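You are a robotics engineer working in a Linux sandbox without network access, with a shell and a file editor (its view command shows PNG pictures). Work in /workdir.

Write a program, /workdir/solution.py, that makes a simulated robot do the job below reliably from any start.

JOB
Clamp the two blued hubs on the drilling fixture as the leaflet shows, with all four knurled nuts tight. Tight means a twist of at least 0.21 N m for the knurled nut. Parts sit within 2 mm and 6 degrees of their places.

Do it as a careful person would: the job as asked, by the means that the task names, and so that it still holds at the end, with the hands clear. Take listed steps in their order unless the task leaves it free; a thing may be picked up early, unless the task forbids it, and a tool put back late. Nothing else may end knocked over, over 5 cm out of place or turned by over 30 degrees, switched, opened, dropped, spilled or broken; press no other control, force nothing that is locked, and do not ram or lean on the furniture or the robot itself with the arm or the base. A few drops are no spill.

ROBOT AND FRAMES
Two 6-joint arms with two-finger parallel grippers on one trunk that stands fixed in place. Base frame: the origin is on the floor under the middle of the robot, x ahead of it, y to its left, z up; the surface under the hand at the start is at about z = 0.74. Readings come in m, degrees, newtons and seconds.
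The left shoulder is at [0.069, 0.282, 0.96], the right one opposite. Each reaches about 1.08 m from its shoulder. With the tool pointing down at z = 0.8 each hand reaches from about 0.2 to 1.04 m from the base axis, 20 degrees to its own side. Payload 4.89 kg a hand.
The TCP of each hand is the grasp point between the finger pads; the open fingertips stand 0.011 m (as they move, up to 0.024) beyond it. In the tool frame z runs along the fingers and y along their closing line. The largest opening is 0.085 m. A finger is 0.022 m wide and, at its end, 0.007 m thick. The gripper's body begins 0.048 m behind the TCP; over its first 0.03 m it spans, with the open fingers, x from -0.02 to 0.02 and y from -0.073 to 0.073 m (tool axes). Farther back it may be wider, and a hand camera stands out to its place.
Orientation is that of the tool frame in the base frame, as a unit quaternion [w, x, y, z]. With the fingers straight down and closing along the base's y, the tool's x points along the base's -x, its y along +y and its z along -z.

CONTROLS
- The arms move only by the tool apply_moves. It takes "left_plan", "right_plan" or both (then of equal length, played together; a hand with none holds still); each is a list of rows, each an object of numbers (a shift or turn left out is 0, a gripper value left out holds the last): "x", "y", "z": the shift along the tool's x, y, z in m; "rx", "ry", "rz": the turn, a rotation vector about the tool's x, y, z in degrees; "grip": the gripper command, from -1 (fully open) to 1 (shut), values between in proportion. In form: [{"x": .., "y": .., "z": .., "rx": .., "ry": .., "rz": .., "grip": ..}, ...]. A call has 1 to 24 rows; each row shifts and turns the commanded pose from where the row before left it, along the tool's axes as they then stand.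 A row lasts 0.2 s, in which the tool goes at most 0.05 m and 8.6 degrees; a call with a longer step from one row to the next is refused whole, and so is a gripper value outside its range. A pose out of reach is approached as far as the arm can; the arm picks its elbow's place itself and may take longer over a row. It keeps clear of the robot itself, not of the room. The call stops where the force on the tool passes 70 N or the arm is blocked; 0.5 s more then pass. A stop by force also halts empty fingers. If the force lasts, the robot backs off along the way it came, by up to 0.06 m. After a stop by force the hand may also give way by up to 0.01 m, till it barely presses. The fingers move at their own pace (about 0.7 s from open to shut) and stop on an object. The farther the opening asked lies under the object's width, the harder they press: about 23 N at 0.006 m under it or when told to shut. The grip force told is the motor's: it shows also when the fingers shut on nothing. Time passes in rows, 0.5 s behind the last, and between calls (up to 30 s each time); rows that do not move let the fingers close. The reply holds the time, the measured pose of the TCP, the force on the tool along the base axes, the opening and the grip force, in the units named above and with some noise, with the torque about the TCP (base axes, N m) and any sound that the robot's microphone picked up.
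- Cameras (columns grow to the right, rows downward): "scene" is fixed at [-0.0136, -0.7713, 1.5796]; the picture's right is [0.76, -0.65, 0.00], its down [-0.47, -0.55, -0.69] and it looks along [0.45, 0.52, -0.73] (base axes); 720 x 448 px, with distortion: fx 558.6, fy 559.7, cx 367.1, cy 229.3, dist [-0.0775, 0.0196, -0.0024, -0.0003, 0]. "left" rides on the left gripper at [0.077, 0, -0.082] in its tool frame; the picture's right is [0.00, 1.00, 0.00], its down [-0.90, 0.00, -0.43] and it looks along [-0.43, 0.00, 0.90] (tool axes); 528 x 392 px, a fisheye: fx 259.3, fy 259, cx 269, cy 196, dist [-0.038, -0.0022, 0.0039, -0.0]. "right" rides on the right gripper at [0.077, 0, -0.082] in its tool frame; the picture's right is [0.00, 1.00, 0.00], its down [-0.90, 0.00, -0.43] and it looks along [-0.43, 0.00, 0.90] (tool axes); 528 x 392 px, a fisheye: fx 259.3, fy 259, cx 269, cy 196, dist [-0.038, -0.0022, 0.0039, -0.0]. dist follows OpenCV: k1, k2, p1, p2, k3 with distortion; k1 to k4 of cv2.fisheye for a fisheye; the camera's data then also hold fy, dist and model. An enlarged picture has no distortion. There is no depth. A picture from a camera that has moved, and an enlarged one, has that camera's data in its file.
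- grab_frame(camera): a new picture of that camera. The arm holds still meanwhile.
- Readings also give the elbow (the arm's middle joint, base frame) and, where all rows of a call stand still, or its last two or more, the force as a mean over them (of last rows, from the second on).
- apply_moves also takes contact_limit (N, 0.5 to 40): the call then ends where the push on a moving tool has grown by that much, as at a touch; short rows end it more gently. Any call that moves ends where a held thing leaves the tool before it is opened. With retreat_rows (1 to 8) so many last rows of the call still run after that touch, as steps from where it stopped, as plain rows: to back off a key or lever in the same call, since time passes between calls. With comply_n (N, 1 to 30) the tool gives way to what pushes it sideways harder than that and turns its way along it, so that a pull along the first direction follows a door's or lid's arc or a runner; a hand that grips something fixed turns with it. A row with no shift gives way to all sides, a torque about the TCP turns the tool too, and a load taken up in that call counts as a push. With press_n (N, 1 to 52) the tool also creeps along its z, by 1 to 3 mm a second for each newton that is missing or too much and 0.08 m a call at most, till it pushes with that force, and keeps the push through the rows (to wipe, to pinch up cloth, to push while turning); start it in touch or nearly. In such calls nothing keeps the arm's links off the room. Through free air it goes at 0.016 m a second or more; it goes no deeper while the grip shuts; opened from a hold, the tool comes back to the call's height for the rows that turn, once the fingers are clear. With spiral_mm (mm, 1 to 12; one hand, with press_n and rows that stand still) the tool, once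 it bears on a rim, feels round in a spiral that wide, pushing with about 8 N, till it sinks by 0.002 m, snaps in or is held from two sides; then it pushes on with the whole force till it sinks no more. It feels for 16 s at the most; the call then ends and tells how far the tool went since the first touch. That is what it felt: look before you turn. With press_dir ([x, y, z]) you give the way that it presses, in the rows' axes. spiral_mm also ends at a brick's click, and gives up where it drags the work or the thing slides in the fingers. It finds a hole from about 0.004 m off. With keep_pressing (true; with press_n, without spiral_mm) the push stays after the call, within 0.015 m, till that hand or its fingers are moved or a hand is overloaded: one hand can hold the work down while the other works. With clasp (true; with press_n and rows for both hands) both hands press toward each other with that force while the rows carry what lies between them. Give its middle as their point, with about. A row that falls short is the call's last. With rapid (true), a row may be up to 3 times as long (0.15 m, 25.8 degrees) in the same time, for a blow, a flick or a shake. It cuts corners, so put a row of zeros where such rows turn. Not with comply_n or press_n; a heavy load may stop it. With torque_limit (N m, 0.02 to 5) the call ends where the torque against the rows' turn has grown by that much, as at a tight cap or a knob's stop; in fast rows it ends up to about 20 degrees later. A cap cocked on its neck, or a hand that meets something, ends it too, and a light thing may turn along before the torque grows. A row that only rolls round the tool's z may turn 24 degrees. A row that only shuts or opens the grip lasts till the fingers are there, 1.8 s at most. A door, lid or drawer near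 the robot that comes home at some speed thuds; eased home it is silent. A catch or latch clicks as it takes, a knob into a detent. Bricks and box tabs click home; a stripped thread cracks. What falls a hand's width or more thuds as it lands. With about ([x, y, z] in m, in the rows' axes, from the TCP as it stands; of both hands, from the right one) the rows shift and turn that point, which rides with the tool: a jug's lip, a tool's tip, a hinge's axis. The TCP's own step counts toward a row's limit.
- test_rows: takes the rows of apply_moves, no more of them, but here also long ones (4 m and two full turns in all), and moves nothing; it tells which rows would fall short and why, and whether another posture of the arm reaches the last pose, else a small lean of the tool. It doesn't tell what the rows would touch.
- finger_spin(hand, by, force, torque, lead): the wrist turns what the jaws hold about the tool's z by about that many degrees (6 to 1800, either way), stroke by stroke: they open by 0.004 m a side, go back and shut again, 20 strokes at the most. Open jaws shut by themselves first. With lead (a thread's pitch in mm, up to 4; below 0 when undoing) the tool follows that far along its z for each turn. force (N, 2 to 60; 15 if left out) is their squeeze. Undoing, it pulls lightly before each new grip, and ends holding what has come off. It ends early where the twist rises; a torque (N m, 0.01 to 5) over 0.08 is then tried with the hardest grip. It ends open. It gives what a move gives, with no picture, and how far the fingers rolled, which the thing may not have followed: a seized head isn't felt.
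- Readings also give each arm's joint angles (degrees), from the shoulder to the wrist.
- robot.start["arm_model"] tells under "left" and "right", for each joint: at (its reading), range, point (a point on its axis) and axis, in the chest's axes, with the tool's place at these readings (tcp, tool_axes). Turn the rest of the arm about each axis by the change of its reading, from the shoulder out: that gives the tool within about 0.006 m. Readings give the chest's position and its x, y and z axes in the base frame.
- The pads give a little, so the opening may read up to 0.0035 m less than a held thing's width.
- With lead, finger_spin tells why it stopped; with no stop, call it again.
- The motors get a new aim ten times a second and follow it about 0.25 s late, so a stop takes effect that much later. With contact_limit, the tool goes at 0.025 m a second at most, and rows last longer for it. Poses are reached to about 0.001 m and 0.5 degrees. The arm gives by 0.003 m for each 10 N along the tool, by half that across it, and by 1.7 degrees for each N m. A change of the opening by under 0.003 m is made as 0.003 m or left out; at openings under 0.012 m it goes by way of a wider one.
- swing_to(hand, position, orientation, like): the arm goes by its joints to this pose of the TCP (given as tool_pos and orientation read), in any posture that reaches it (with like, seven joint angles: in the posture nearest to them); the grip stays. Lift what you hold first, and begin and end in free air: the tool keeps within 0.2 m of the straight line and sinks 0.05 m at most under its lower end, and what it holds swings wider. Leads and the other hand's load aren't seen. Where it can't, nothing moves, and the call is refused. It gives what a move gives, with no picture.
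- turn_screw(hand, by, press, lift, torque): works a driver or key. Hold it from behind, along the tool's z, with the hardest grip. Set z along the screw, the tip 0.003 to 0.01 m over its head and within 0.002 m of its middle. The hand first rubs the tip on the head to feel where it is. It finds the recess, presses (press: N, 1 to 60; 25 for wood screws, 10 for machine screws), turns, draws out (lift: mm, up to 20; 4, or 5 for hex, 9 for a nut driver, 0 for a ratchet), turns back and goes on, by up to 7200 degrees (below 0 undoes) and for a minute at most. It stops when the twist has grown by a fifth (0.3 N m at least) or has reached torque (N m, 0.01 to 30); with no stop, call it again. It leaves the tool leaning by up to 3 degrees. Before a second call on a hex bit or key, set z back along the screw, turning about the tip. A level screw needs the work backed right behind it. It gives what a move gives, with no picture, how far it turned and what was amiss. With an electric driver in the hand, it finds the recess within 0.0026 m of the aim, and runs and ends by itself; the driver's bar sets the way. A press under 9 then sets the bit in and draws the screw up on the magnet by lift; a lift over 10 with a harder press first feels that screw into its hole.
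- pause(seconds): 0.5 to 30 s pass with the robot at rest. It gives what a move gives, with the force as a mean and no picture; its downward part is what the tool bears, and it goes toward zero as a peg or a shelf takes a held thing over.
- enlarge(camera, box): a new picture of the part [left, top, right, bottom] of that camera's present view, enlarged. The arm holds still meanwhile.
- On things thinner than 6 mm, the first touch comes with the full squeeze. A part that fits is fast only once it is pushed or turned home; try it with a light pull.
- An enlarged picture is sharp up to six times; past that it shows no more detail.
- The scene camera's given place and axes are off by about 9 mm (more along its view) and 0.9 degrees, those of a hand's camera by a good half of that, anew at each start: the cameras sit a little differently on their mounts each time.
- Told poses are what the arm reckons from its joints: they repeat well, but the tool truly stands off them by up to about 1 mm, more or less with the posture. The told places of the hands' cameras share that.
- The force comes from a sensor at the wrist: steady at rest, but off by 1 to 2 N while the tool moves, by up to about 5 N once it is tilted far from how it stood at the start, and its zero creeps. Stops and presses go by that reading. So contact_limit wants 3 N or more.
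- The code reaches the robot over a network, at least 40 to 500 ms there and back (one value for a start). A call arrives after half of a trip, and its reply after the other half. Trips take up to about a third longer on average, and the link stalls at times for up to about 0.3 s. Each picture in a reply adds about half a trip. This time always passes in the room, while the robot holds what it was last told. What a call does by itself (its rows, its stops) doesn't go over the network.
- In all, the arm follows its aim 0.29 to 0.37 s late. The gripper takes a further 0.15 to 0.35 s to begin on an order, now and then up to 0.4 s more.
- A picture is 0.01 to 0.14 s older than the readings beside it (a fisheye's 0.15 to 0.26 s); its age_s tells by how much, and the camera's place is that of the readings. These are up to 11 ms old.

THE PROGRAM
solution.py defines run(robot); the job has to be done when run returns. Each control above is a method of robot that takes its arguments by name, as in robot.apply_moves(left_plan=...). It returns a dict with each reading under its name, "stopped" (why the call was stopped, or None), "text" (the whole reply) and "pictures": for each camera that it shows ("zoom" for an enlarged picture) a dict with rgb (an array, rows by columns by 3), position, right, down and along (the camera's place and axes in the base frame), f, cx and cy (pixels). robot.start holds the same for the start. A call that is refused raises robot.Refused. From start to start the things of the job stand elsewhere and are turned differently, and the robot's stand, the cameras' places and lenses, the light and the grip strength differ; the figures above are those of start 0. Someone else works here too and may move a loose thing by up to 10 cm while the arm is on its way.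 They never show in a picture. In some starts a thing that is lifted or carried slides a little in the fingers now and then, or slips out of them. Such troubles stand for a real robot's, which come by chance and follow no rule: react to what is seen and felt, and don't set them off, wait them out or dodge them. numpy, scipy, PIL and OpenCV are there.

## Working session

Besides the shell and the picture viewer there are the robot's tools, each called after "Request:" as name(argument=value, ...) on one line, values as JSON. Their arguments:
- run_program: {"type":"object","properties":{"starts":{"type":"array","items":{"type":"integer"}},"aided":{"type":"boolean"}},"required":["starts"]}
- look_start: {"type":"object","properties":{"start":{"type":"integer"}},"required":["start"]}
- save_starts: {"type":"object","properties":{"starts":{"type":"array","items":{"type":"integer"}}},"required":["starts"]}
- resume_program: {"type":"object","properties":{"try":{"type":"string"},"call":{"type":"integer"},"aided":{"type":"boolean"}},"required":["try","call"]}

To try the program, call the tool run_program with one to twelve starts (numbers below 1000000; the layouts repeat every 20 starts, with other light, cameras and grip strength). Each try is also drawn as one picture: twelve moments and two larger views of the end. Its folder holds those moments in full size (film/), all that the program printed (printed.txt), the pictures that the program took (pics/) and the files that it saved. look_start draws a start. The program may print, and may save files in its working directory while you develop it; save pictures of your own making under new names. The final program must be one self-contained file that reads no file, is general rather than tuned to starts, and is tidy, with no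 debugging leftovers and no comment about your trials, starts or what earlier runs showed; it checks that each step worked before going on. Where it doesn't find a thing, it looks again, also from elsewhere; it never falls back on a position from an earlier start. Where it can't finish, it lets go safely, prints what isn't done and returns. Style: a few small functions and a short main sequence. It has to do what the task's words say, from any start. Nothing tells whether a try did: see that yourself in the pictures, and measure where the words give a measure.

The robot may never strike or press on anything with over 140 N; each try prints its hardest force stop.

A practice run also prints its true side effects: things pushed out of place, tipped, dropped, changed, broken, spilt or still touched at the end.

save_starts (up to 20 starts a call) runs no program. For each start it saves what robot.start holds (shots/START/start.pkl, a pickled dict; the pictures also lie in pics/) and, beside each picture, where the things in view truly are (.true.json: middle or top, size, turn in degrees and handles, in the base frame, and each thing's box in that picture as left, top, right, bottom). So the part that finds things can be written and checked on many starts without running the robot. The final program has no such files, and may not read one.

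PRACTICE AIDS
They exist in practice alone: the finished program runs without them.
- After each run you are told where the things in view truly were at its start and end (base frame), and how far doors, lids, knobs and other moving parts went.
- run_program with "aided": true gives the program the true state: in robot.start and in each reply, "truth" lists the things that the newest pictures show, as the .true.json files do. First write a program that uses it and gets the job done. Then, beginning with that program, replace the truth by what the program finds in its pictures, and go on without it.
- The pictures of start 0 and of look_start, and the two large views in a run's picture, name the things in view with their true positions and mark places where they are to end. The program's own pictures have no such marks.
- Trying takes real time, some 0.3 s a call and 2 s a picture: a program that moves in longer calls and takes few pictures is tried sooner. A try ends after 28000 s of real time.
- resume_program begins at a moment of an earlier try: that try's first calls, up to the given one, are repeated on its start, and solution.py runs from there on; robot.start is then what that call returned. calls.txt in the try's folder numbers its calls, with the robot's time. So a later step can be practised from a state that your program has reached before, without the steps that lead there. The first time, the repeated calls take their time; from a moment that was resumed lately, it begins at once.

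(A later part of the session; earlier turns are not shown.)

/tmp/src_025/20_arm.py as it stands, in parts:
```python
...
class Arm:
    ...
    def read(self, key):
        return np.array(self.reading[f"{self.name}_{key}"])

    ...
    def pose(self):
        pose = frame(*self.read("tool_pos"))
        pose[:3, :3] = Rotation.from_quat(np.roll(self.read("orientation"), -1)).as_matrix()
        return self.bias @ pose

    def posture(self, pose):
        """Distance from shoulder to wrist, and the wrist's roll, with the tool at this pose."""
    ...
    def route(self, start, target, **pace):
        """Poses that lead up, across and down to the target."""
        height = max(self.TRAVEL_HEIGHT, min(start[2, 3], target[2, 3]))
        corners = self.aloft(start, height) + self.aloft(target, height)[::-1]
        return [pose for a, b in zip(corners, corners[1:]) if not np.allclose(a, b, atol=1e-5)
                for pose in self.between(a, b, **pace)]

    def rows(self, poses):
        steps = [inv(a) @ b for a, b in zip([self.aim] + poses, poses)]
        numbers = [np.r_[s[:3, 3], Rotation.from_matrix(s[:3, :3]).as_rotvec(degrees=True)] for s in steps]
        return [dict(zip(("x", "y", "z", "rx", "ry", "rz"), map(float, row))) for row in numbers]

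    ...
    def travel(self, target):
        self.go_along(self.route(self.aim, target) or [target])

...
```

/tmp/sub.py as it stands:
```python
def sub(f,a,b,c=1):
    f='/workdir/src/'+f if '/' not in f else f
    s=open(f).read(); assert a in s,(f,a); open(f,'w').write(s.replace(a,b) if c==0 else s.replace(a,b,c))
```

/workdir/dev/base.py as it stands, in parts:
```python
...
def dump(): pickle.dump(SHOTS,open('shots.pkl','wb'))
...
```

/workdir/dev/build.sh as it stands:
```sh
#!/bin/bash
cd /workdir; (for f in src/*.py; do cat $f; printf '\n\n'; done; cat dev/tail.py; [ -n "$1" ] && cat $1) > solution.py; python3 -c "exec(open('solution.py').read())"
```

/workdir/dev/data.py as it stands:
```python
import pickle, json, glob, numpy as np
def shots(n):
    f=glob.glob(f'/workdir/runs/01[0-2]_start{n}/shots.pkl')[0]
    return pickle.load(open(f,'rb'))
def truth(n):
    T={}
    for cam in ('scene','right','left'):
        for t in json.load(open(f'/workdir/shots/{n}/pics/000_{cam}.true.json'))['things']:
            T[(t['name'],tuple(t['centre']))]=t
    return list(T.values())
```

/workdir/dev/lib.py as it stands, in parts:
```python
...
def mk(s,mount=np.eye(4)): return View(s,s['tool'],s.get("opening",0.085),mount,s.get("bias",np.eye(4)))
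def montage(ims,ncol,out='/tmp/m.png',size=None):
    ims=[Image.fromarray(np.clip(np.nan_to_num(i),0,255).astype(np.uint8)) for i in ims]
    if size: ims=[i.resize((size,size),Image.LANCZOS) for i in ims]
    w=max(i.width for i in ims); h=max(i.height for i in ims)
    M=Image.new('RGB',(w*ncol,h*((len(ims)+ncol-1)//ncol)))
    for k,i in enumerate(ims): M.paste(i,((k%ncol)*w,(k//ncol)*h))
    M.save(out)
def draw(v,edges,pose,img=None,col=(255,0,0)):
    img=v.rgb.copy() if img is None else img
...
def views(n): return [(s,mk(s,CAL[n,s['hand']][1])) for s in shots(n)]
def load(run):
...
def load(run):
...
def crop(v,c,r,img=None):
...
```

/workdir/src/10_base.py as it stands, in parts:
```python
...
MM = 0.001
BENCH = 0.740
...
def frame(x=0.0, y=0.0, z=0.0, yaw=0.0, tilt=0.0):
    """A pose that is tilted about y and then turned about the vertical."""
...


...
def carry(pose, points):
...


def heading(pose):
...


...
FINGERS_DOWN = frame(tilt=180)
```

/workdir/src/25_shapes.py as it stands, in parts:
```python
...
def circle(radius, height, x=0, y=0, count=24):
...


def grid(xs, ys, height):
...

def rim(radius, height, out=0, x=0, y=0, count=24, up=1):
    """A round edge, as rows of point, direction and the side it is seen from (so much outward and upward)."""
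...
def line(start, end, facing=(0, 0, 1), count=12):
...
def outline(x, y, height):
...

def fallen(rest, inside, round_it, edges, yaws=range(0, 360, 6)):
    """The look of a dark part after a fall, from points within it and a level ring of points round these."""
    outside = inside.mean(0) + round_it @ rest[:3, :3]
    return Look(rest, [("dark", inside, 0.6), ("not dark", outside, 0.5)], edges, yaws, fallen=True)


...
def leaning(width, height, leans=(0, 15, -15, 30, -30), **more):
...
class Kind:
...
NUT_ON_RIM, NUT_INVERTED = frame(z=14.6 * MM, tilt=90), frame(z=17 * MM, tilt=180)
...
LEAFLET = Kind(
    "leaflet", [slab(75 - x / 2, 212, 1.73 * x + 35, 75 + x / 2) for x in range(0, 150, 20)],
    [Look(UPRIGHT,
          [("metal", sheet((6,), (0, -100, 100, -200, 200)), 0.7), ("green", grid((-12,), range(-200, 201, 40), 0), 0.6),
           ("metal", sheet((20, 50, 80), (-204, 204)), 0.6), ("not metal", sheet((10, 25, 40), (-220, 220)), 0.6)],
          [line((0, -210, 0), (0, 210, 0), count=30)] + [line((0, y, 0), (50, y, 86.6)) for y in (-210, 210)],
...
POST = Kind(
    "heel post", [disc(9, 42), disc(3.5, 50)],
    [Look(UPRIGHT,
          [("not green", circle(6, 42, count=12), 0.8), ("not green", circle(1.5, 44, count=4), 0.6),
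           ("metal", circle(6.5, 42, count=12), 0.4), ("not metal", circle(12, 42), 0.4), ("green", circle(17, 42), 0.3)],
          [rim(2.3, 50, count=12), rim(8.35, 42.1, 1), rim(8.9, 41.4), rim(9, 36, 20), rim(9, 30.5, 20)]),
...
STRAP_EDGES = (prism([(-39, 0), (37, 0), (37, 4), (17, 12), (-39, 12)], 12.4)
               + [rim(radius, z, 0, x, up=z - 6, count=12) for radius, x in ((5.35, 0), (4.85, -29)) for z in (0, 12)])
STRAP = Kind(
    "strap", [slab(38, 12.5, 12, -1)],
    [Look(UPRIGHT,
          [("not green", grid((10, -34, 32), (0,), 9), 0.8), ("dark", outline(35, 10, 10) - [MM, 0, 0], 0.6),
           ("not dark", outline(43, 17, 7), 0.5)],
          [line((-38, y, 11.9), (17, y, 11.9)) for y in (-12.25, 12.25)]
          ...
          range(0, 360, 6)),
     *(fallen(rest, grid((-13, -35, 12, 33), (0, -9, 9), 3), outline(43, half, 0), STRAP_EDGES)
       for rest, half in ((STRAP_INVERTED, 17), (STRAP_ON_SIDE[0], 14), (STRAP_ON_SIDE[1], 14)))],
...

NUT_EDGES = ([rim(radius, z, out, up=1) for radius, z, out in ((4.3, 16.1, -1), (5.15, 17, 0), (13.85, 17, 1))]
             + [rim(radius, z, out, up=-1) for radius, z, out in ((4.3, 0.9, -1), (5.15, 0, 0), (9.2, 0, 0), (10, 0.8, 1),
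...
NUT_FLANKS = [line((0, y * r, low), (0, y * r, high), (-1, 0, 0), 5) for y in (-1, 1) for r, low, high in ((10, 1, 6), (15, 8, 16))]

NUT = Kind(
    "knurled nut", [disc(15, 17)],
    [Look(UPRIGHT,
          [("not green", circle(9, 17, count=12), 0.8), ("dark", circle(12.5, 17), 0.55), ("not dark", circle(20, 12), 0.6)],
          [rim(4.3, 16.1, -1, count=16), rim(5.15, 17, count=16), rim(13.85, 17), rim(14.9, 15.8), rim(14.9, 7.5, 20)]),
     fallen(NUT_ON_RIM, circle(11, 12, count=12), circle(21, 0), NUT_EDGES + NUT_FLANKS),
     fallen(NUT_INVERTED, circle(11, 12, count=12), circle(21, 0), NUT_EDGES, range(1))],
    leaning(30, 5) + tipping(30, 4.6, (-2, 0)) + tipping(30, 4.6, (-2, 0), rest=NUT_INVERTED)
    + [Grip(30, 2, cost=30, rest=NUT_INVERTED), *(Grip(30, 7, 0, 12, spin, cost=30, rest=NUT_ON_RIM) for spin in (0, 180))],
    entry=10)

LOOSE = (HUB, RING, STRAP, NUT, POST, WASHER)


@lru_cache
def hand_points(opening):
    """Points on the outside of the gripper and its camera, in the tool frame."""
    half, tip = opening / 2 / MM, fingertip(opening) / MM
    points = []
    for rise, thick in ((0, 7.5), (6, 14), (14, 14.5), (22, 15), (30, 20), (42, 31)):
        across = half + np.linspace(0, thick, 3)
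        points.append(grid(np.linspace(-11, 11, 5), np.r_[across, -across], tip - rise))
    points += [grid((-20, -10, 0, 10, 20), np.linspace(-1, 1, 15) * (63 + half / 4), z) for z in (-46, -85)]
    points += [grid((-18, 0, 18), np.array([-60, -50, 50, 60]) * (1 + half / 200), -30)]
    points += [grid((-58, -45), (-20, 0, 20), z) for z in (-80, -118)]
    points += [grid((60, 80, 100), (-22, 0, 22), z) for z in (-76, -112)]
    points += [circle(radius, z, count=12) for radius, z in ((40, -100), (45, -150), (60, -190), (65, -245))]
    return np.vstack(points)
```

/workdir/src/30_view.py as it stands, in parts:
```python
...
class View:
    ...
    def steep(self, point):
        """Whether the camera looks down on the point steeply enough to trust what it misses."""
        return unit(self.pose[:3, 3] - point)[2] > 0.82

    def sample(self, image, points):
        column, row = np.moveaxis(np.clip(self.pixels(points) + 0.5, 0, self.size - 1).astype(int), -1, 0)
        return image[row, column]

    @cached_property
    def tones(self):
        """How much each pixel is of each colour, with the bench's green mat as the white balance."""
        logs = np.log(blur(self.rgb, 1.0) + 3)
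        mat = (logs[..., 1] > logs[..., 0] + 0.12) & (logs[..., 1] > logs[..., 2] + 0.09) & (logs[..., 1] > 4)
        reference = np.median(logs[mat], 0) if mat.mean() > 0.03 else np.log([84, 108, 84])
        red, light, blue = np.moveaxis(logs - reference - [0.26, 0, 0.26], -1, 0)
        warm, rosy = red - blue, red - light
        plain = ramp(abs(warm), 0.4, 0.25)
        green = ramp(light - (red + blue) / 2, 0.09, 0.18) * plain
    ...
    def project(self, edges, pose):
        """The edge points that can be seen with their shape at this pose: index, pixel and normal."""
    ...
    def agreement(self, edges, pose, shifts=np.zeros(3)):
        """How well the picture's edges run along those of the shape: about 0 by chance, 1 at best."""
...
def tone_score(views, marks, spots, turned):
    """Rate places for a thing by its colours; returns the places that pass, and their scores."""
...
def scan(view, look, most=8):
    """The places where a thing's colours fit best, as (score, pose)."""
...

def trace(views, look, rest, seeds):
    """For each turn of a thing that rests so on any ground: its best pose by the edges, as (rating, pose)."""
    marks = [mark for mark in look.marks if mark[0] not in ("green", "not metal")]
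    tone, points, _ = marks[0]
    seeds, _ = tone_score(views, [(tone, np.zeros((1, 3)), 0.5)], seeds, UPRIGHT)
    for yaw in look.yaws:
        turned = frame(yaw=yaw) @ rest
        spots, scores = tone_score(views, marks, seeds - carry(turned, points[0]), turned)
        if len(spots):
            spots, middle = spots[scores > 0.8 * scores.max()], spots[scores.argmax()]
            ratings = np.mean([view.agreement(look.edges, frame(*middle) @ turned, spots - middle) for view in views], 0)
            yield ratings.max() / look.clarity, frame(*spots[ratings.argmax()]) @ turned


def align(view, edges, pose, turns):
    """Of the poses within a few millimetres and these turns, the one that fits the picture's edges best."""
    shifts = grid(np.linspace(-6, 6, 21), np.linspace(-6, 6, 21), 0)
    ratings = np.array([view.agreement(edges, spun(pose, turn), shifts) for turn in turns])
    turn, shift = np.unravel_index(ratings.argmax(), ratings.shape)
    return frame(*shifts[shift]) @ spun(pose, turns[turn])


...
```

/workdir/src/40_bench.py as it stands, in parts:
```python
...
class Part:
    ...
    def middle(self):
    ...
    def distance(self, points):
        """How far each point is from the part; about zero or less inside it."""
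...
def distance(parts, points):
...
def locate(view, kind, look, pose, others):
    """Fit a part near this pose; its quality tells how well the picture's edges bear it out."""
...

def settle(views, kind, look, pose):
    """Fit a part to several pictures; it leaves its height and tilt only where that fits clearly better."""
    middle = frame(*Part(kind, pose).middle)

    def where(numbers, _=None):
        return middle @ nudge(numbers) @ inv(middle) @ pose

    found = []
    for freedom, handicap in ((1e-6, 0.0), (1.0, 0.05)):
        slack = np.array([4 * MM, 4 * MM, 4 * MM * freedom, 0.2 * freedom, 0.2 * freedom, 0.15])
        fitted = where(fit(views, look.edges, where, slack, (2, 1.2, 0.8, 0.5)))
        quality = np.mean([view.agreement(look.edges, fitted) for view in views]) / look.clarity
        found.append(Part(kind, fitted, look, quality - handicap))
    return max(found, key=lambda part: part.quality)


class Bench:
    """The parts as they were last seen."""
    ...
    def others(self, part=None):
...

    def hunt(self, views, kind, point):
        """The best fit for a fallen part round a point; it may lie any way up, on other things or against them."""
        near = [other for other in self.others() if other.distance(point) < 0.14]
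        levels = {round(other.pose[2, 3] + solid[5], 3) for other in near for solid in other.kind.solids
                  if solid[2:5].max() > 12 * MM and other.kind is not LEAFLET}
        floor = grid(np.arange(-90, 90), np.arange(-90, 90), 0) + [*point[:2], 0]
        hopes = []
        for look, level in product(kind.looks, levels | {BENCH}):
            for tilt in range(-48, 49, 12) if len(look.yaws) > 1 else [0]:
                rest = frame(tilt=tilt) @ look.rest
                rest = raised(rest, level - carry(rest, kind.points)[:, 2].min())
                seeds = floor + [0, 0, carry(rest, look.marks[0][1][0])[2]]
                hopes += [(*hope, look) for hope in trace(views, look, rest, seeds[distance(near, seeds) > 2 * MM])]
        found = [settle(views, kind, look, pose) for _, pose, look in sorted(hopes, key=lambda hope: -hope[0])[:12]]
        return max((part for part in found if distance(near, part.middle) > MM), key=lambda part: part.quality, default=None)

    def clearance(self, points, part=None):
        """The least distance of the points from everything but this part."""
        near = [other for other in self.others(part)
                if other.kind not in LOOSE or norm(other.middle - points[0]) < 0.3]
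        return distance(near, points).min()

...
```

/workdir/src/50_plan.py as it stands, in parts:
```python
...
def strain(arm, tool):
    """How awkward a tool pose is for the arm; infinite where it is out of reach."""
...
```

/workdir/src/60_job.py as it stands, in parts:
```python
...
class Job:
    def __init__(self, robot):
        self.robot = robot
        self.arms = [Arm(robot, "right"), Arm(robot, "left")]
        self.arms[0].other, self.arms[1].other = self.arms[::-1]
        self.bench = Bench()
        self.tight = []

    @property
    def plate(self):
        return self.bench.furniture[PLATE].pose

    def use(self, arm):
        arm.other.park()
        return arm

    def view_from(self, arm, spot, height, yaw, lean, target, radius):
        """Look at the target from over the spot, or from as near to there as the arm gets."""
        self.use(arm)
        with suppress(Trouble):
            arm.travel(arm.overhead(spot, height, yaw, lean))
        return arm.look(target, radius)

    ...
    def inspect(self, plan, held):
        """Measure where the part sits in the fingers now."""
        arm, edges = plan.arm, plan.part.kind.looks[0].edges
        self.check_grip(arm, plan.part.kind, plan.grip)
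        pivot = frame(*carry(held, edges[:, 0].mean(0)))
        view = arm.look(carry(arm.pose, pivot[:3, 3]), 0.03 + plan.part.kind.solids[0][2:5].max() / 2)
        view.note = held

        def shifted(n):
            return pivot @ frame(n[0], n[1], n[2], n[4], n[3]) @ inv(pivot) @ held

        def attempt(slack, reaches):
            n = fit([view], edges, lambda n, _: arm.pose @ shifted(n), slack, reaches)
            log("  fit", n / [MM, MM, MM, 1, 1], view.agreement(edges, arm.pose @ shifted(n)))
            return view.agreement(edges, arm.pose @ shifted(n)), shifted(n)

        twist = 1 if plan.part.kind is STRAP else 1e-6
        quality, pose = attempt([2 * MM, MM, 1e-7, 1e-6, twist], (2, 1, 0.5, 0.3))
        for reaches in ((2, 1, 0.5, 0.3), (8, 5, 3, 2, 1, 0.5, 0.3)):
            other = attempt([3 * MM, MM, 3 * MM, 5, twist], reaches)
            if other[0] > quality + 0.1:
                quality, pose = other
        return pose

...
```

View /tmp/m.png

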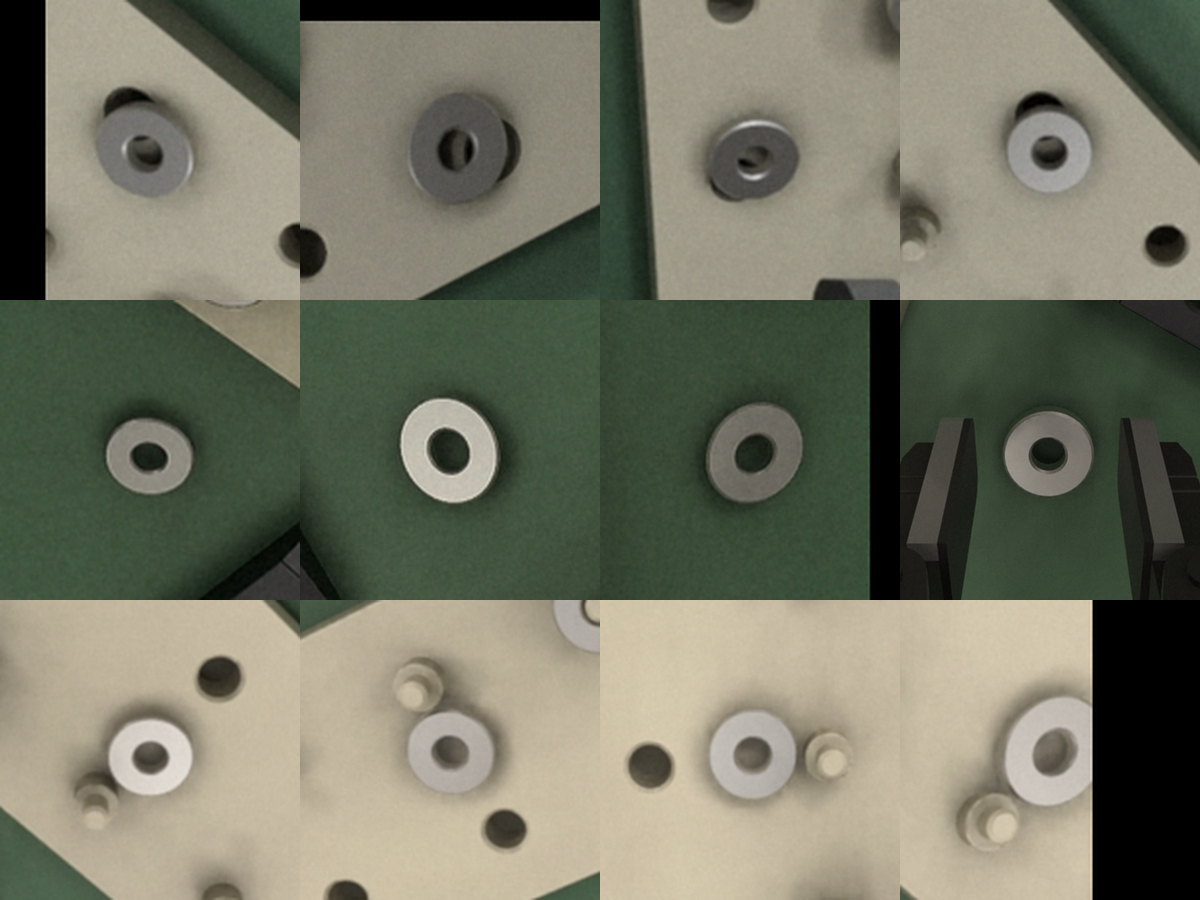

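```bash
cd /workdir; cat > /tmp/e.py <<'EOF'
exec(open('/tmp/sub.py').read())
s=open('src/40_bench.py').read()
a=s.index("    def hunt("); b=s.index("    def clearance(")
s=s[:a]+'''    def hunt(self, views, kind, point):
        """The best fit for a fallen part round a point; it may lie any way up, on other things or against them."""
        near = [other for other in self.others() if other.distance(point) < 0.14]
        levels = {round(other.pose[2, 3] + solid[5], 3) for other in near for solid in other.kind.solids
                  if solid[2:5].max() > kind.radius / 2 and other.pose[2, 2] > 0.99 and other.kind is not LEAFLET}
        square = grid(np.arange(-90, 90), np.arange(-90, 90), 0)
        hopes = []
        for look, level in product(kind.looks, levels | {BENCH}):
            for rest in tilted(kind, look):
                rest = frame(*point[:2], level) @ rest
                shifts = square[distance(near, square + carry(rest, look.marks[0][1][0])) > 2 * MM]
                hopes += [(*hope, look) for hope in trace(views, look, rest, shifts)]
        found = [settle(views, kind, look, pose) for _, pose, look in sorted(hopes, key=lambda hope: -hope[0])[:12]]
        found = [part for part in found if distance(near, carry(part.pose, part.look.marks[0][1])).min() > MM]
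        return max(found, key=lambda part: part.quality, default=None)

'''+s[b:]
s=s.replace('''def settle(''','''def tilted(kind, look):
    """The look's resting pose and, for a lying part, the same with one end propped up."""
    for tilt in range(-48, 49, 12) if len(look.yaws) > 1 else [0]:
        lowest = [carry(frame(tilt=angle) @ look.rest, kind.points)[:, 2].min() for angle in (0, tilt)]
        yield frame(z=lowest[0] - lowest[1], tilt=tilt) @ look.rest


def settle(''')
open('src/40_bench.py','w').write(s)
s=open('src/30_view.py').read()
a=s.index("def trace("); b=s.index("def align(")
s=s[:a]+'''def trace(views, look, rest, shifts):
    """For each turn of a thing on ground of any colour, its best shift from this pose, as (rating, pose)."""
    marks = [mark for mark in look.marks if mark[0] not in ("green", "not metal")]
    tone, anchor = marks[0][0], marks[0][1][0]
    shifts, _ = tone_score(views, [(tone, anchor[None], 0.5)], shifts, rest)
    pivot = frame(*carry(rest, anchor))
    for yaw in look.yaws if len(shifts) else ():
        turned = pivot @ frame(yaw=yaw) @ inv(pivot) @ rest
        passed, scores = tone_score(views, marks, shifts, turned)
        if len(passed):
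            passed = passed[scores > 0.6 * scores.max()]
            ratings = np.mean([view.agreement(look.edges, turned, passed) for view in views], 0)
            yield ratings.max() / look.clarity, frame(*passed[ratings.argmax()]) @ turned


'''+s[b:]
open('src/30_view.py','w').write(s)
sub('25_shapes.py','''    @cached_property
    def points(self):''','''    @property
    def radius(self):
        return self.solids[0][2:5].max()

    @cached_property
    def points(self):''')
sub('60_job.py','plan.part.kind.solids[0][2:5].max() / 2','plan.part.kind.radius / 2')
EOF
python3 /tmp/e.py; cat > /tmp/t.py <<'EOF'
exec(open('/workdir/dev/lib.py').read())
ims=[]
for run,cases in (('029_start3',((NUT,1,(270,271,272),(.4,.24)),)),('029_start2',((STRAP,2,(92,93,94),(.58,-.36)),(STRAP,1,(70,71,72),(.486,-.386)),(NUT,1,(221,222,223),(.374,.195))))):
    S=pickle.load(open(f'runs/{run}/shots.pkl','rb'))
    for kind,l,ii,c in cases:
        V=[mk(S[i],S[i]['mount']) for i in ii]; t=time.time(); p=Bench().hunt(V,kind,np.r_[c,.74])
        print(kind.name,round(time.time()-t),kind.looks.index(p.look),p.middle,np.degrees(np.arccos(p.pose[2,2])),p.quality,[round(v.agreement(p.look.edges,p.pose),2) for v in V])
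        for v in V[1:]: ims+=[crop(v,p.middle,kind.radius*1.3,np.clip(v.rgb*1.6,0,255)),crop(v,p.middle,kind.radius*1.3,draw(v,p.look.edges,p.pose,np.clip(v.rgb*1.6,0,255).astype(np.float32).copy()))]
montage(ims,4,size=320)
EOF
python3 /tmp/t.py
```

```text
knurled nut 3 1 [0.396 0.234 0.756] 101.99999999963791 0.34501832246519326 [np.float64(0.19), np.float64(0.41), np.float64(0.44)]
strap 6 2 [ 0.575 -0.357  0.753] 89.9754768444173 0.6346282151155339 [np.float64(0.76), np.float64(0.64), np.float64(0.65)]
strap 15 1 [ 0.486 -0.386  0.746] 179.99999914622634 0.673502720563549 [np.float64(0.81), np.float64(0.47), np.float64(0.74)]
knurled nut 20 1 [0.374 0.195 0.755] 90.00000000238221 0.3930288934901142 [np.float64(0.44), np.float64(0.36), np.float64(0.39)]
```

View /tmp/m.png

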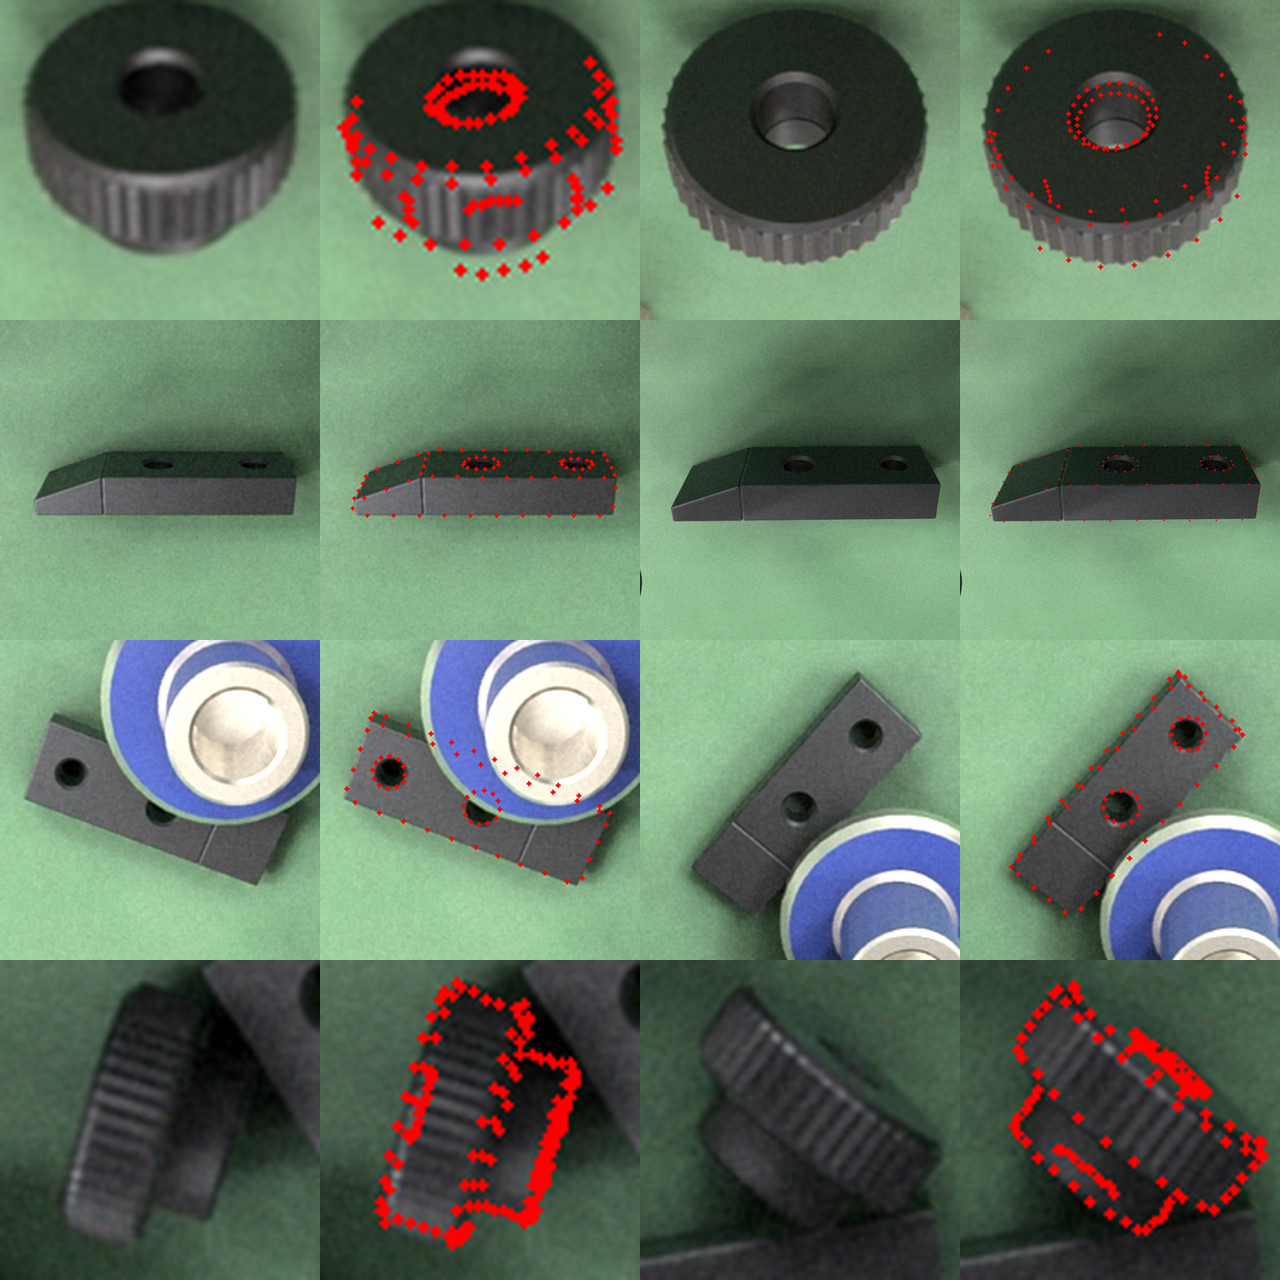

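```bash
cd /workdir; cat > /tmp/t.py <<'EOF'
exec(open('/workdir/dev/lib.py').read())
S2=pickle.load(open('runs/029_start2/shots.pkl','rb')); S3=pickle.load(open('runs/029_start3/shots.pkl','rb'))
V=[mk(S2[i],S2[i]['mount']) for i in (221,222,223)]
p=Bench().hunt(V,NUT,np.r_[.374,.195,.74]).pose
sets=[(v,p) for v in V]
V=[mk(S3[i],S3[i]['mount']) for i in (271,272)]
best=max((settle(V,NUT,NUT.looks[1],frame(.4,.24,BENCH,y)@NUT_ON_RIM) for y in range(0,360,60)),key=lambda p:p.quality); print(best.quality,best.middle,heading(best.pose))
sets+=[(v,best.pose) for v in V]
G={'top4.3':rim(4.3,16.1,-1),'top5':rim(5.15,17),'top13.85 out0':rim(13.85,17,0),'top13.85 out1':rim(13.85,17,1),'top14.9 o1':rim(14.9,15.9,1,up=.3),'top14.9 o1u1':rim(14.9,15.9,1,up=1),'top14.4':rim(14.4,16.5,1,up=1),
'bot14.9':rim(14.9,8,1,up=-.3),'bot14.9u1':rim(14.9,8,1,up=-1),'bot14.4':rim(14.4,7.5,1,up=-1),'bot13.85':rim(13.85,7,0,up=-1),'col10':rim(10,.8,1,up=-1),'col9.6':rim(9.6,.4,1,up=-1),'col9.2':rim(9.2,0,0,up=-1),'col5':rim(5.15,0,0,up=-1),'flank10':np.vstack(NUT_FLANKS[0::2]),'flank15':np.vstack(NUT_FLANKS[1::2]),
'knurl':np.vstack([line((-14.8*np.cos(a),14.8*np.sin(a),10),(-14.8*np.cos(a),14.8*np.sin(a),14),(-1,0,0),2) for a in (-.6,-.3,0,.3,.6)])}
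for k,E in G.items(): print(k.ljust(14),[f'{len(v.project(E,p)[0]):2d}:{v.agreement(E,p):5.2f}' for v,p in sets])
EOF
python3 /tmp/t.py
```

```text
0.6244734675325883 [0.395 0.231 0.755] -118.51267671775217
top4.3         [' 8: 0.64', '11:-0.12', '13: 0.30', '21: 0.71', '24: 0.52']
top5           [' 0: 0.00', ' 0: 0.00', '24: 0.37', '24: 0.54', '24: 0.74']
top13.85 out0  [' 0: 0.00', ' 0: 0.00', '24: 0.48', '24: 0.87', '24: 0.70']
top13.85 out1  [' 8: 0.65', '11: 0.85', '13: 0.47', '19: 0.85', '24: 0.70']
top14.9 o1     ['10: 0.59', '11: 0.58', '12: 0.20', '13: 0.58', '15: 0.58']
top14.9 o1u1   [' 8: 0.59', '11: 0.58', '13: 0.24', '19: 0.70', '24: 0.63']
top14.4        [' 8: 0.65', '11: 0.78', '13: 0.44', '19: 0.77', '24: 0.71']
bot14.9        ['12: 0.71', '11: 0.56', '11: 0.53', ' 9: 0.87', ' 5: 0.49']
bot14.9u1      ['15: 0.68', '12: 0.53', '11: 0.53', ' 0: 0.00', ' 0: 0.00']
bot14.4        ['15: 0.72', '12: 0.56', '11: 0.53', ' 0: 0.00', ' 0: 0.00']
bot13.85       ['24: 0.48', '24: 0.37', ' 0: 0.00', ' 0: 0.00', ' 0: 0.00']
col10          ['15: 0.26', '12: 0.22', '11: 0.56', ' 0: 0.00', ' 0: 0.00']
col9.6         ['15: 0.42', '12: 0.34', '11: 0.61', ' 0: 0.00', ' 0: 0.00']
col9.2         ['24: 0.36', '24: 0.31', ' 0: 0.00', ' 0: 0.00', ' 0: 0.00']
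col5           ['24: 0.23', '24: 0.26', ' 0: 0.00', ' 0: 0.00', ' 0: 0.00']
flank10        ['10: 0.27', '10: 0.41', '10: 0.32', '10:-0.08', '10: 0.01']
flank15        ['10: 0.78', '10: 0.28', '10: 0.57', '10: 0.96', '10: 0.80']
knurl          ['10: 0.78', '10: 0.50', '10: 0.52', '10: 0.66', '10: 0.43']
```

```bash
cd /workdir; cat > /tmp/e.py <<'EOF'
exec(open('/tmp/sub.py').read())
s=open('src/25_shapes.py').read()
a=s.index("NUT_EDGES = "); b=s.index("NUT = Kind(")
s=s[:a]+s[b:]
a=s.index("     fallen(NUT_ON_RIM"); b=s.index("    leaning(30, 5)")
s=s[:a]+'''     fallen(NUT_ON_RIM, circle(11, 12, count=12), circle(21, 0),
            [rim(14.2, 16.7, 1), rim(14.9, 8, 1, up=-0.3), rim(9.6, 0.4, 1, up=-1), rim(5.15, 17, count=8)]
            + [line((0, y * r, low), (0, y * r, high), (-1, 0, 0), count)
               for y in (-1, 1) for r, low, high, count in ((10, 1, 4, 2), (15, 8, 16, 6))],
            yaws=range(0, 360, 6), clarity=0.7),
     fallen(NUT_INVERTED, circle(11, 12, count=12), circle(21, 0),
            [rim(*edge, up=-1) for edge in ((4.3, 0.9, -1), (5.15, 0), (9.2, 0), (10, 0.8, 1), (13.85, 7), (14.9, 8, 3),
                                            (14.9, 15.9, 20))])],
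'''+s[b:]
s=s.replace('''def fallen(rest, inside, round_it, edges, yaws=range(0, 360, 6)):''','''def fallen(rest, inside, round_it, edges, **more):''').replace('edges, yaws, fallen=True)','edges, fallen=True, **more)')
s=s.replace('outline(43, half, 0), STRAP_EDGES)','outline(43, half, 0), STRAP_EDGES, yaws=range(0, 360, 6))')
s=s.replace('''(63 + half / 4), z) for z in (-46, -85)]''','''(63 + half / 4), z) for z in (-46, -85)]
    points += [grid((-20, 20), np.linspace(-1, 1, 11) * (63 + half / 4), z) for z in (-59, -72, -98)]''')
open('src/25_shapes.py','w').write(s)
EOF
python3 /tmp/e.py; cat > /tmp/p.py <<'EOF'

def _run(robot):
    job = Job(robot); rng = np.random.default_rng(1); out = []
    for arm in job.arms:
        job.use(arm).travel(frame(0.5, 0.3 * arm.side, BENCH + 0.2) @ FINGERS_DOWN)
        n = 0
        while n < 150:
            tool = frame(rng.uniform(.22, .8), arm.side * rng.uniform(-.3, .6), BENCH + 0.025, rng.uniform(-180, 180), rng.choice([55, -35, -45, 45, 60, 30])) @ FINGERS_DOWN
            if strain(arm, tool) == np.inf: continue
            n += 1
            poses = arm.route(arm.aim, tool, step=0.3, turn=60)
            text = robot.test_rows(**{f"{arm.name}_plan": arm.rows(poses[:24])})["text"]
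            out.append((arm.name, tool, strain(arm, tool), arm.posture(tool), len(poses), text))
    pickle.dump(out, open('reach.pkl', 'wb'))
EOF
dev/build.sh /tmp/p.py
```

```text
(no output)
```

Request:
run_program(starts=[2])

```text
start 2: the program ran to its end; ended at 87 s after 304 calls; force stops 0; side effects: none; picture: runs/030_start2/film.png
truly, at the start (base frame, m): nest ring middle [0.385, 0.128, 0.756], turned -118.0 degrees; blued hub middle [0.45, -0.372, 0.776], turned -88.0 degrees; nest ring middle [0.573, 0.37, 0.756], turned 29.0 degrees; blued hub middle [0.39, -0.488, 0.776], turned 53.0 degrees; heel post middle [0.671, 0.098, 0.765], turned 44.0 degrees; strap clamp middle [0.381, -0.281, 0.746], turned 155.0 degrees; thick washer middle [0.547, 0.214, 0.768], turned -93.0 degrees; heel post middle [0.8, 0.171, 0.765], turned 113.0 degrees; strap clamp middle [0.634, -0.379, 0.746], turned 87.0 degrees; thick washer middle [0.544, 0.164, 0.768], turned -93.0 degrees; heel post middle [0.399, -0.021, 0.765], turned 2.0 degrees; strap clamp middle [0.605, -0.525, 0.746], turned 10.0 degrees; thick washer middle [0.541, 0.114, 0.768], turned -93.0 degrees; heel post middle [0.468, 0.112, 0.765], turned -7.0 degrees; strap clamp middle [0.805, -0.426, 0.746], turned 97.0 degrees; thick washer middle [0.539, 0.064, 0.768], turned -93.0 degrees
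truly, at the end (base frame, m): nest ring middle [0.385, 0.128, 0.756], turned -118.0 degrees; blued hub middle [0.45, -0.372, 0.776], turned -88.0 degrees; nest ring middle [0.573, 0.37, 0.756], turned 29.0 degrees; blued hub middle [0.39, -0.488, 0.776], turned 53.0 degrees; heel post middle [0.671, 0.098, 0.765], turned 44.0 degrees; strap clamp middle [0.381, -0.281, 0.746], turned 155.0 degrees; thick washer middle [0.547, 0.214, 0.768], turned -93.0 degrees; heel post middle [0.8, 0.171, 0.765], turned 113.0 degrees; strap clamp middle [0.634, -0.379, 0.746], turned 87.0 degrees; thick washer middle [0.544, 0.164, 0.768], turned -93.0 degrees; heel post middle [0.399, -0.021, 0.765], turned 2.0 degrees; strap clamp middle [0.605, -0.525, 0.746], turned 10.0 degrees; thick washer middle [0.541, 0.114, 0.768], turned -93.0 degrees; heel post middle [0.468, 0.112, 0.765], turned -7.0 degrees; strap clamp middle [0.805, -0.426, 0.746], turned 97.0 degrees; thick washer middle [0.539, 0.064, 0.768], turned -93.0 degrees
```

```bash
cd /workdir; python3 - <<'EOF'
import pickle,numpy as np,glob,re
R=pickle.load(open(glob.glob('runs/030*/reach.pkl')[0],'rb'))
bad=[r for r in R if 'fall short' in r[5]]
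print(len(bad),len(R)); print([r[5] for r in R if r not in bad][0][:200] if False else '')
for n,t,s,p,k,text in bad[:40]:
    print(n[0],t[:2,3].round(2),t[:3,2].round(2),f'{s:.1f} st {p[0]:.2f} roll {p[1]:.0f} n{k}',re.sub(r'\s+',' ',text)[:130])
EOF
```

```text
14 300

r [ 0.38 -0.14] [ 0.86 -0.1  -0.5 ] 5.4 st 0.27 roll -147 n5 right hand would fall short: row 5 (row 5: the arm would meet the robot's body; short by 0.05 m and 0.0 degrees; no clear posture 
r [ 0.34 -0.59] [ 0.05 -0.86 -0.5 ] 10.3 st 0.20 roll -132 n4 right hand would fall short: row 4 (row 4: the arm would meet the robot's body; short by 0.065 m and 0.0 degrees; no clear posture
r [0.27 0.06] [ 0.51  0.26 -0.82] 1.1 st 0.32 roll 28 n3 right hand would fall short: row 3 (row 3: the arm would meet the robot's body; short by 0.018 m and 0.0 degrees; no clear posture
r [0.24 0.22] [ 0.22  0.84 -0.5 ] 2.0 st 0.41 roll 170 n4 right hand would fall short: row 4 (row 4: the arm would meet the robot's body; short by 0.063 m and 0.0 degrees; no clear posture
r [ 0.43 -0.2 ] [ 0.77 -0.39 -0.5 ] 4.0 st 0.29 roll -133 n5 right hand would fall short: row 5 (row 5: the arm would meet the robot's body; short by 0.032 m and 0.0 degrees; no clear posture
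r [0.23 0.15] [ 0.    0.71 -0.71] 0.1 st 0.34 roll -32 n4 right hand would fall short: row 4 (row 4: the arm would meet the robot's body; short by 0.018 m and 0.0 degrees; no clear posture
r [0.27 0.02] [-0.03  0.87 -0.5 ] 7.9 st 0.23 roll 126 n4 right hand would fall short: row 4 (row 4: the arm would meet the robot's body; short by 0.017 m and 0.0 degrees; no clear posture
r [0.26 0.24] [ 0.69  0.44 -0.57] 12.1 st 0.49 roll -154 n6 right hand would fall short: row 5, 6 (row 5: the arm would meet the other arm; short by 0.02 m and 7.0 degrees; no clear posture 
l [ 0.23 -0.01] [ 0.74 -0.34 -0.57] 5.3 st 0.28 roll 150 n6 left hand would fall short: row 6 (row 6: the arm would meet the robot's body; short by 0.038 m and 0.0 degrees; no clear posture 
l [ 0.24 -0.14] [ 0.17 -0.69 -0.71] 0.0 st 0.33 roll 18 n4 left hand would fall short: row 4 (row 4: the arm would meet the robot's body; short by 0.02 m and 0.0 degrees; no clear posture r
l [0.23 0.28] [ 0.09  0.81 -0.57] 4.2 st 0.27 roll 35 n4 left hand would fall short: row 4 (row 4: the arm would meet the robot's body; short by 0.027 m and 0.0 degrees; no clear posture 
l [ 0.23 -0.03] [ 0.01 -0.87 -0.5 ] 8.6 st 0.23 roll -137 n4 left hand would fall short: row 4 (row 4: the arm would meet the robot's body; short by 0.038 m and 0.0 degrees; no clear posture 
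l [0.44 0.26] [ 0.81  0.11 -0.57] 10.0 st 0.22 roll 167 n5 left hand would fall short: row 5 (row 5: the arm would meet the robot's body; short by 0.032 m and 0.0 degrees; no clear posture 
l [0.22 0.29] [ 0.44  0.75 -0.5 ] 9.4 st 0.20 roll 49 n5 left hand would fall short: row 5 (row 5: the arm would meet the robot's body; short by 0.041 m and 0.0 degrees; no clear posture 
```

```bash
cd /workdir; cat > /tmp/t.py <<'EOF'
exec(open('/workdir/dev/lib.py').read())
L=POST.looks[1]
def rep(tag,v):
    for sc,p in scan(v,L):
        if sc>0.3:
            q=locate(v,POST,L,p,[])
            sh=[round(float(np.nanmean(v.sample(v.tones[t],carry(q.pose,pts)))),2) for t,pts,_ in L.marks]
            if q.quality>0.4: print(tag,q.middle[:2],round(sc,2),round(q.quality,2),sh)
S=pickle.load(open('runs/029_start3/shots.pkl','rb'))
for i in (37,47,54,78,103,104,105,106,144,163,169,175): rep(i,mk(S[i],S[i]['mount']))
for s,v in views(4):
    if s['tag']=='survey': rep('L4',v)
for r in ('025_start103','025_start111','025_start105'):
    for i,(s,v) in enumerate(load(r)):
        if s['tag']=='view_from' and i>24: rep(r[-3:]+f'#{i}',v)
EOF
python3 /tmp/t.py | head -50
```

```text
37 [ 0.471 -0.362] 0.99 1.07 [1.0, 1.0, 1.0, 0.8, 1.0, 1.0]
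47 [0.398 0.059] 1.0 1.3 [1.0, 1.0, 1.0, 1.0, 1.0, 1.0]
54 [ 0.601 -0.317] 1.0 1.33 [1.0, 1.0, 1.0, 1.0, 1.0, 1.0]
78 [0.385 0.058] 1.0 1.31 [1.0, 1.0, 1.0, 1.0, 1.0, 1.0]
104 [0.795 0.403] 0.47 0.9 [1.0, 1.0, 0.67, 0.75, 1.0, 0.33]
105 [0.796 0.403] 0.74 0.43 [1.0, 1.0, 0.83, 1.0, 0.72, 0.33]
105 [0.797 0.404] 0.69 0.49 [1.0, 1.0, 0.83, 1.0, 0.69, 0.33]
105 [0.81  0.341] 0.57 0.6 [0.05, 1.0, 0.67, 0.81, 0.33, 1.0]
105 [0.815 0.341] 0.39 0.47 [0.2, 1.0, 0.67, 0.78, 0.33, 1.0]
106 [0.796 0.404] 0.78 0.72 [1.0, 1.0, 0.83, 1.0, 0.72, 0.33]
163 [ 0.6   -0.317] 0.59 1.06 [1.0, 1.0, 0.98, 1.0, 1.0, 1.0]
169 [ 0.601 -0.317] 1.0 1.23 [1.0, 1.0, 1.0, 1.0, 1.0, 1.0]
169 [ 0.578 -0.204] 0.63 0.45 [1.0, 1.0, 0.73, 0.89, 1.0, 0.0]
169 [ 0.571 -0.206] 0.49 0.42 [0.0, 0.0, 0.91, 0.68, 0.67, 0.67]
175 [ 0.601 -0.317] 1.0 1.19 [1.0, 1.0, 1.0, 1.0, 1.0, 1.0]
175 [ 0.577 -0.206] 0.49 0.42 [1.0, 1.0, 0.67, 0.84, 1.0, 0.0]
L4 [0.337 0.011] 1.0 0.76 [1.0, 1.0, 1.0, 1.0, 1.0, 1.0]
103#42 [0.623 0.067] 0.99 1.19 [1.0, 1.0, 1.0, 1.0, 0.99, 1.0]
103#59 [ 0.611 -0.098] 1.0 1.18 [1.0, 1.0, 1.0, 1.0, 1.0, 1.0]
103#62 [ 0.579 -0.093] 1.0 1.23 [1.0, 1.0, 1.0, 1.0, 1.0, 1.0]
111#44 [0.56  0.091] 0.99 1.04 [1.0, 1.0, 1.0, 1.0, 0.99, 1.0]
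111#44 [0.715 0.147] 0.34 0.48 [0.73, 1.0, 0.73, 0.7, 0.99, 0.67]
```

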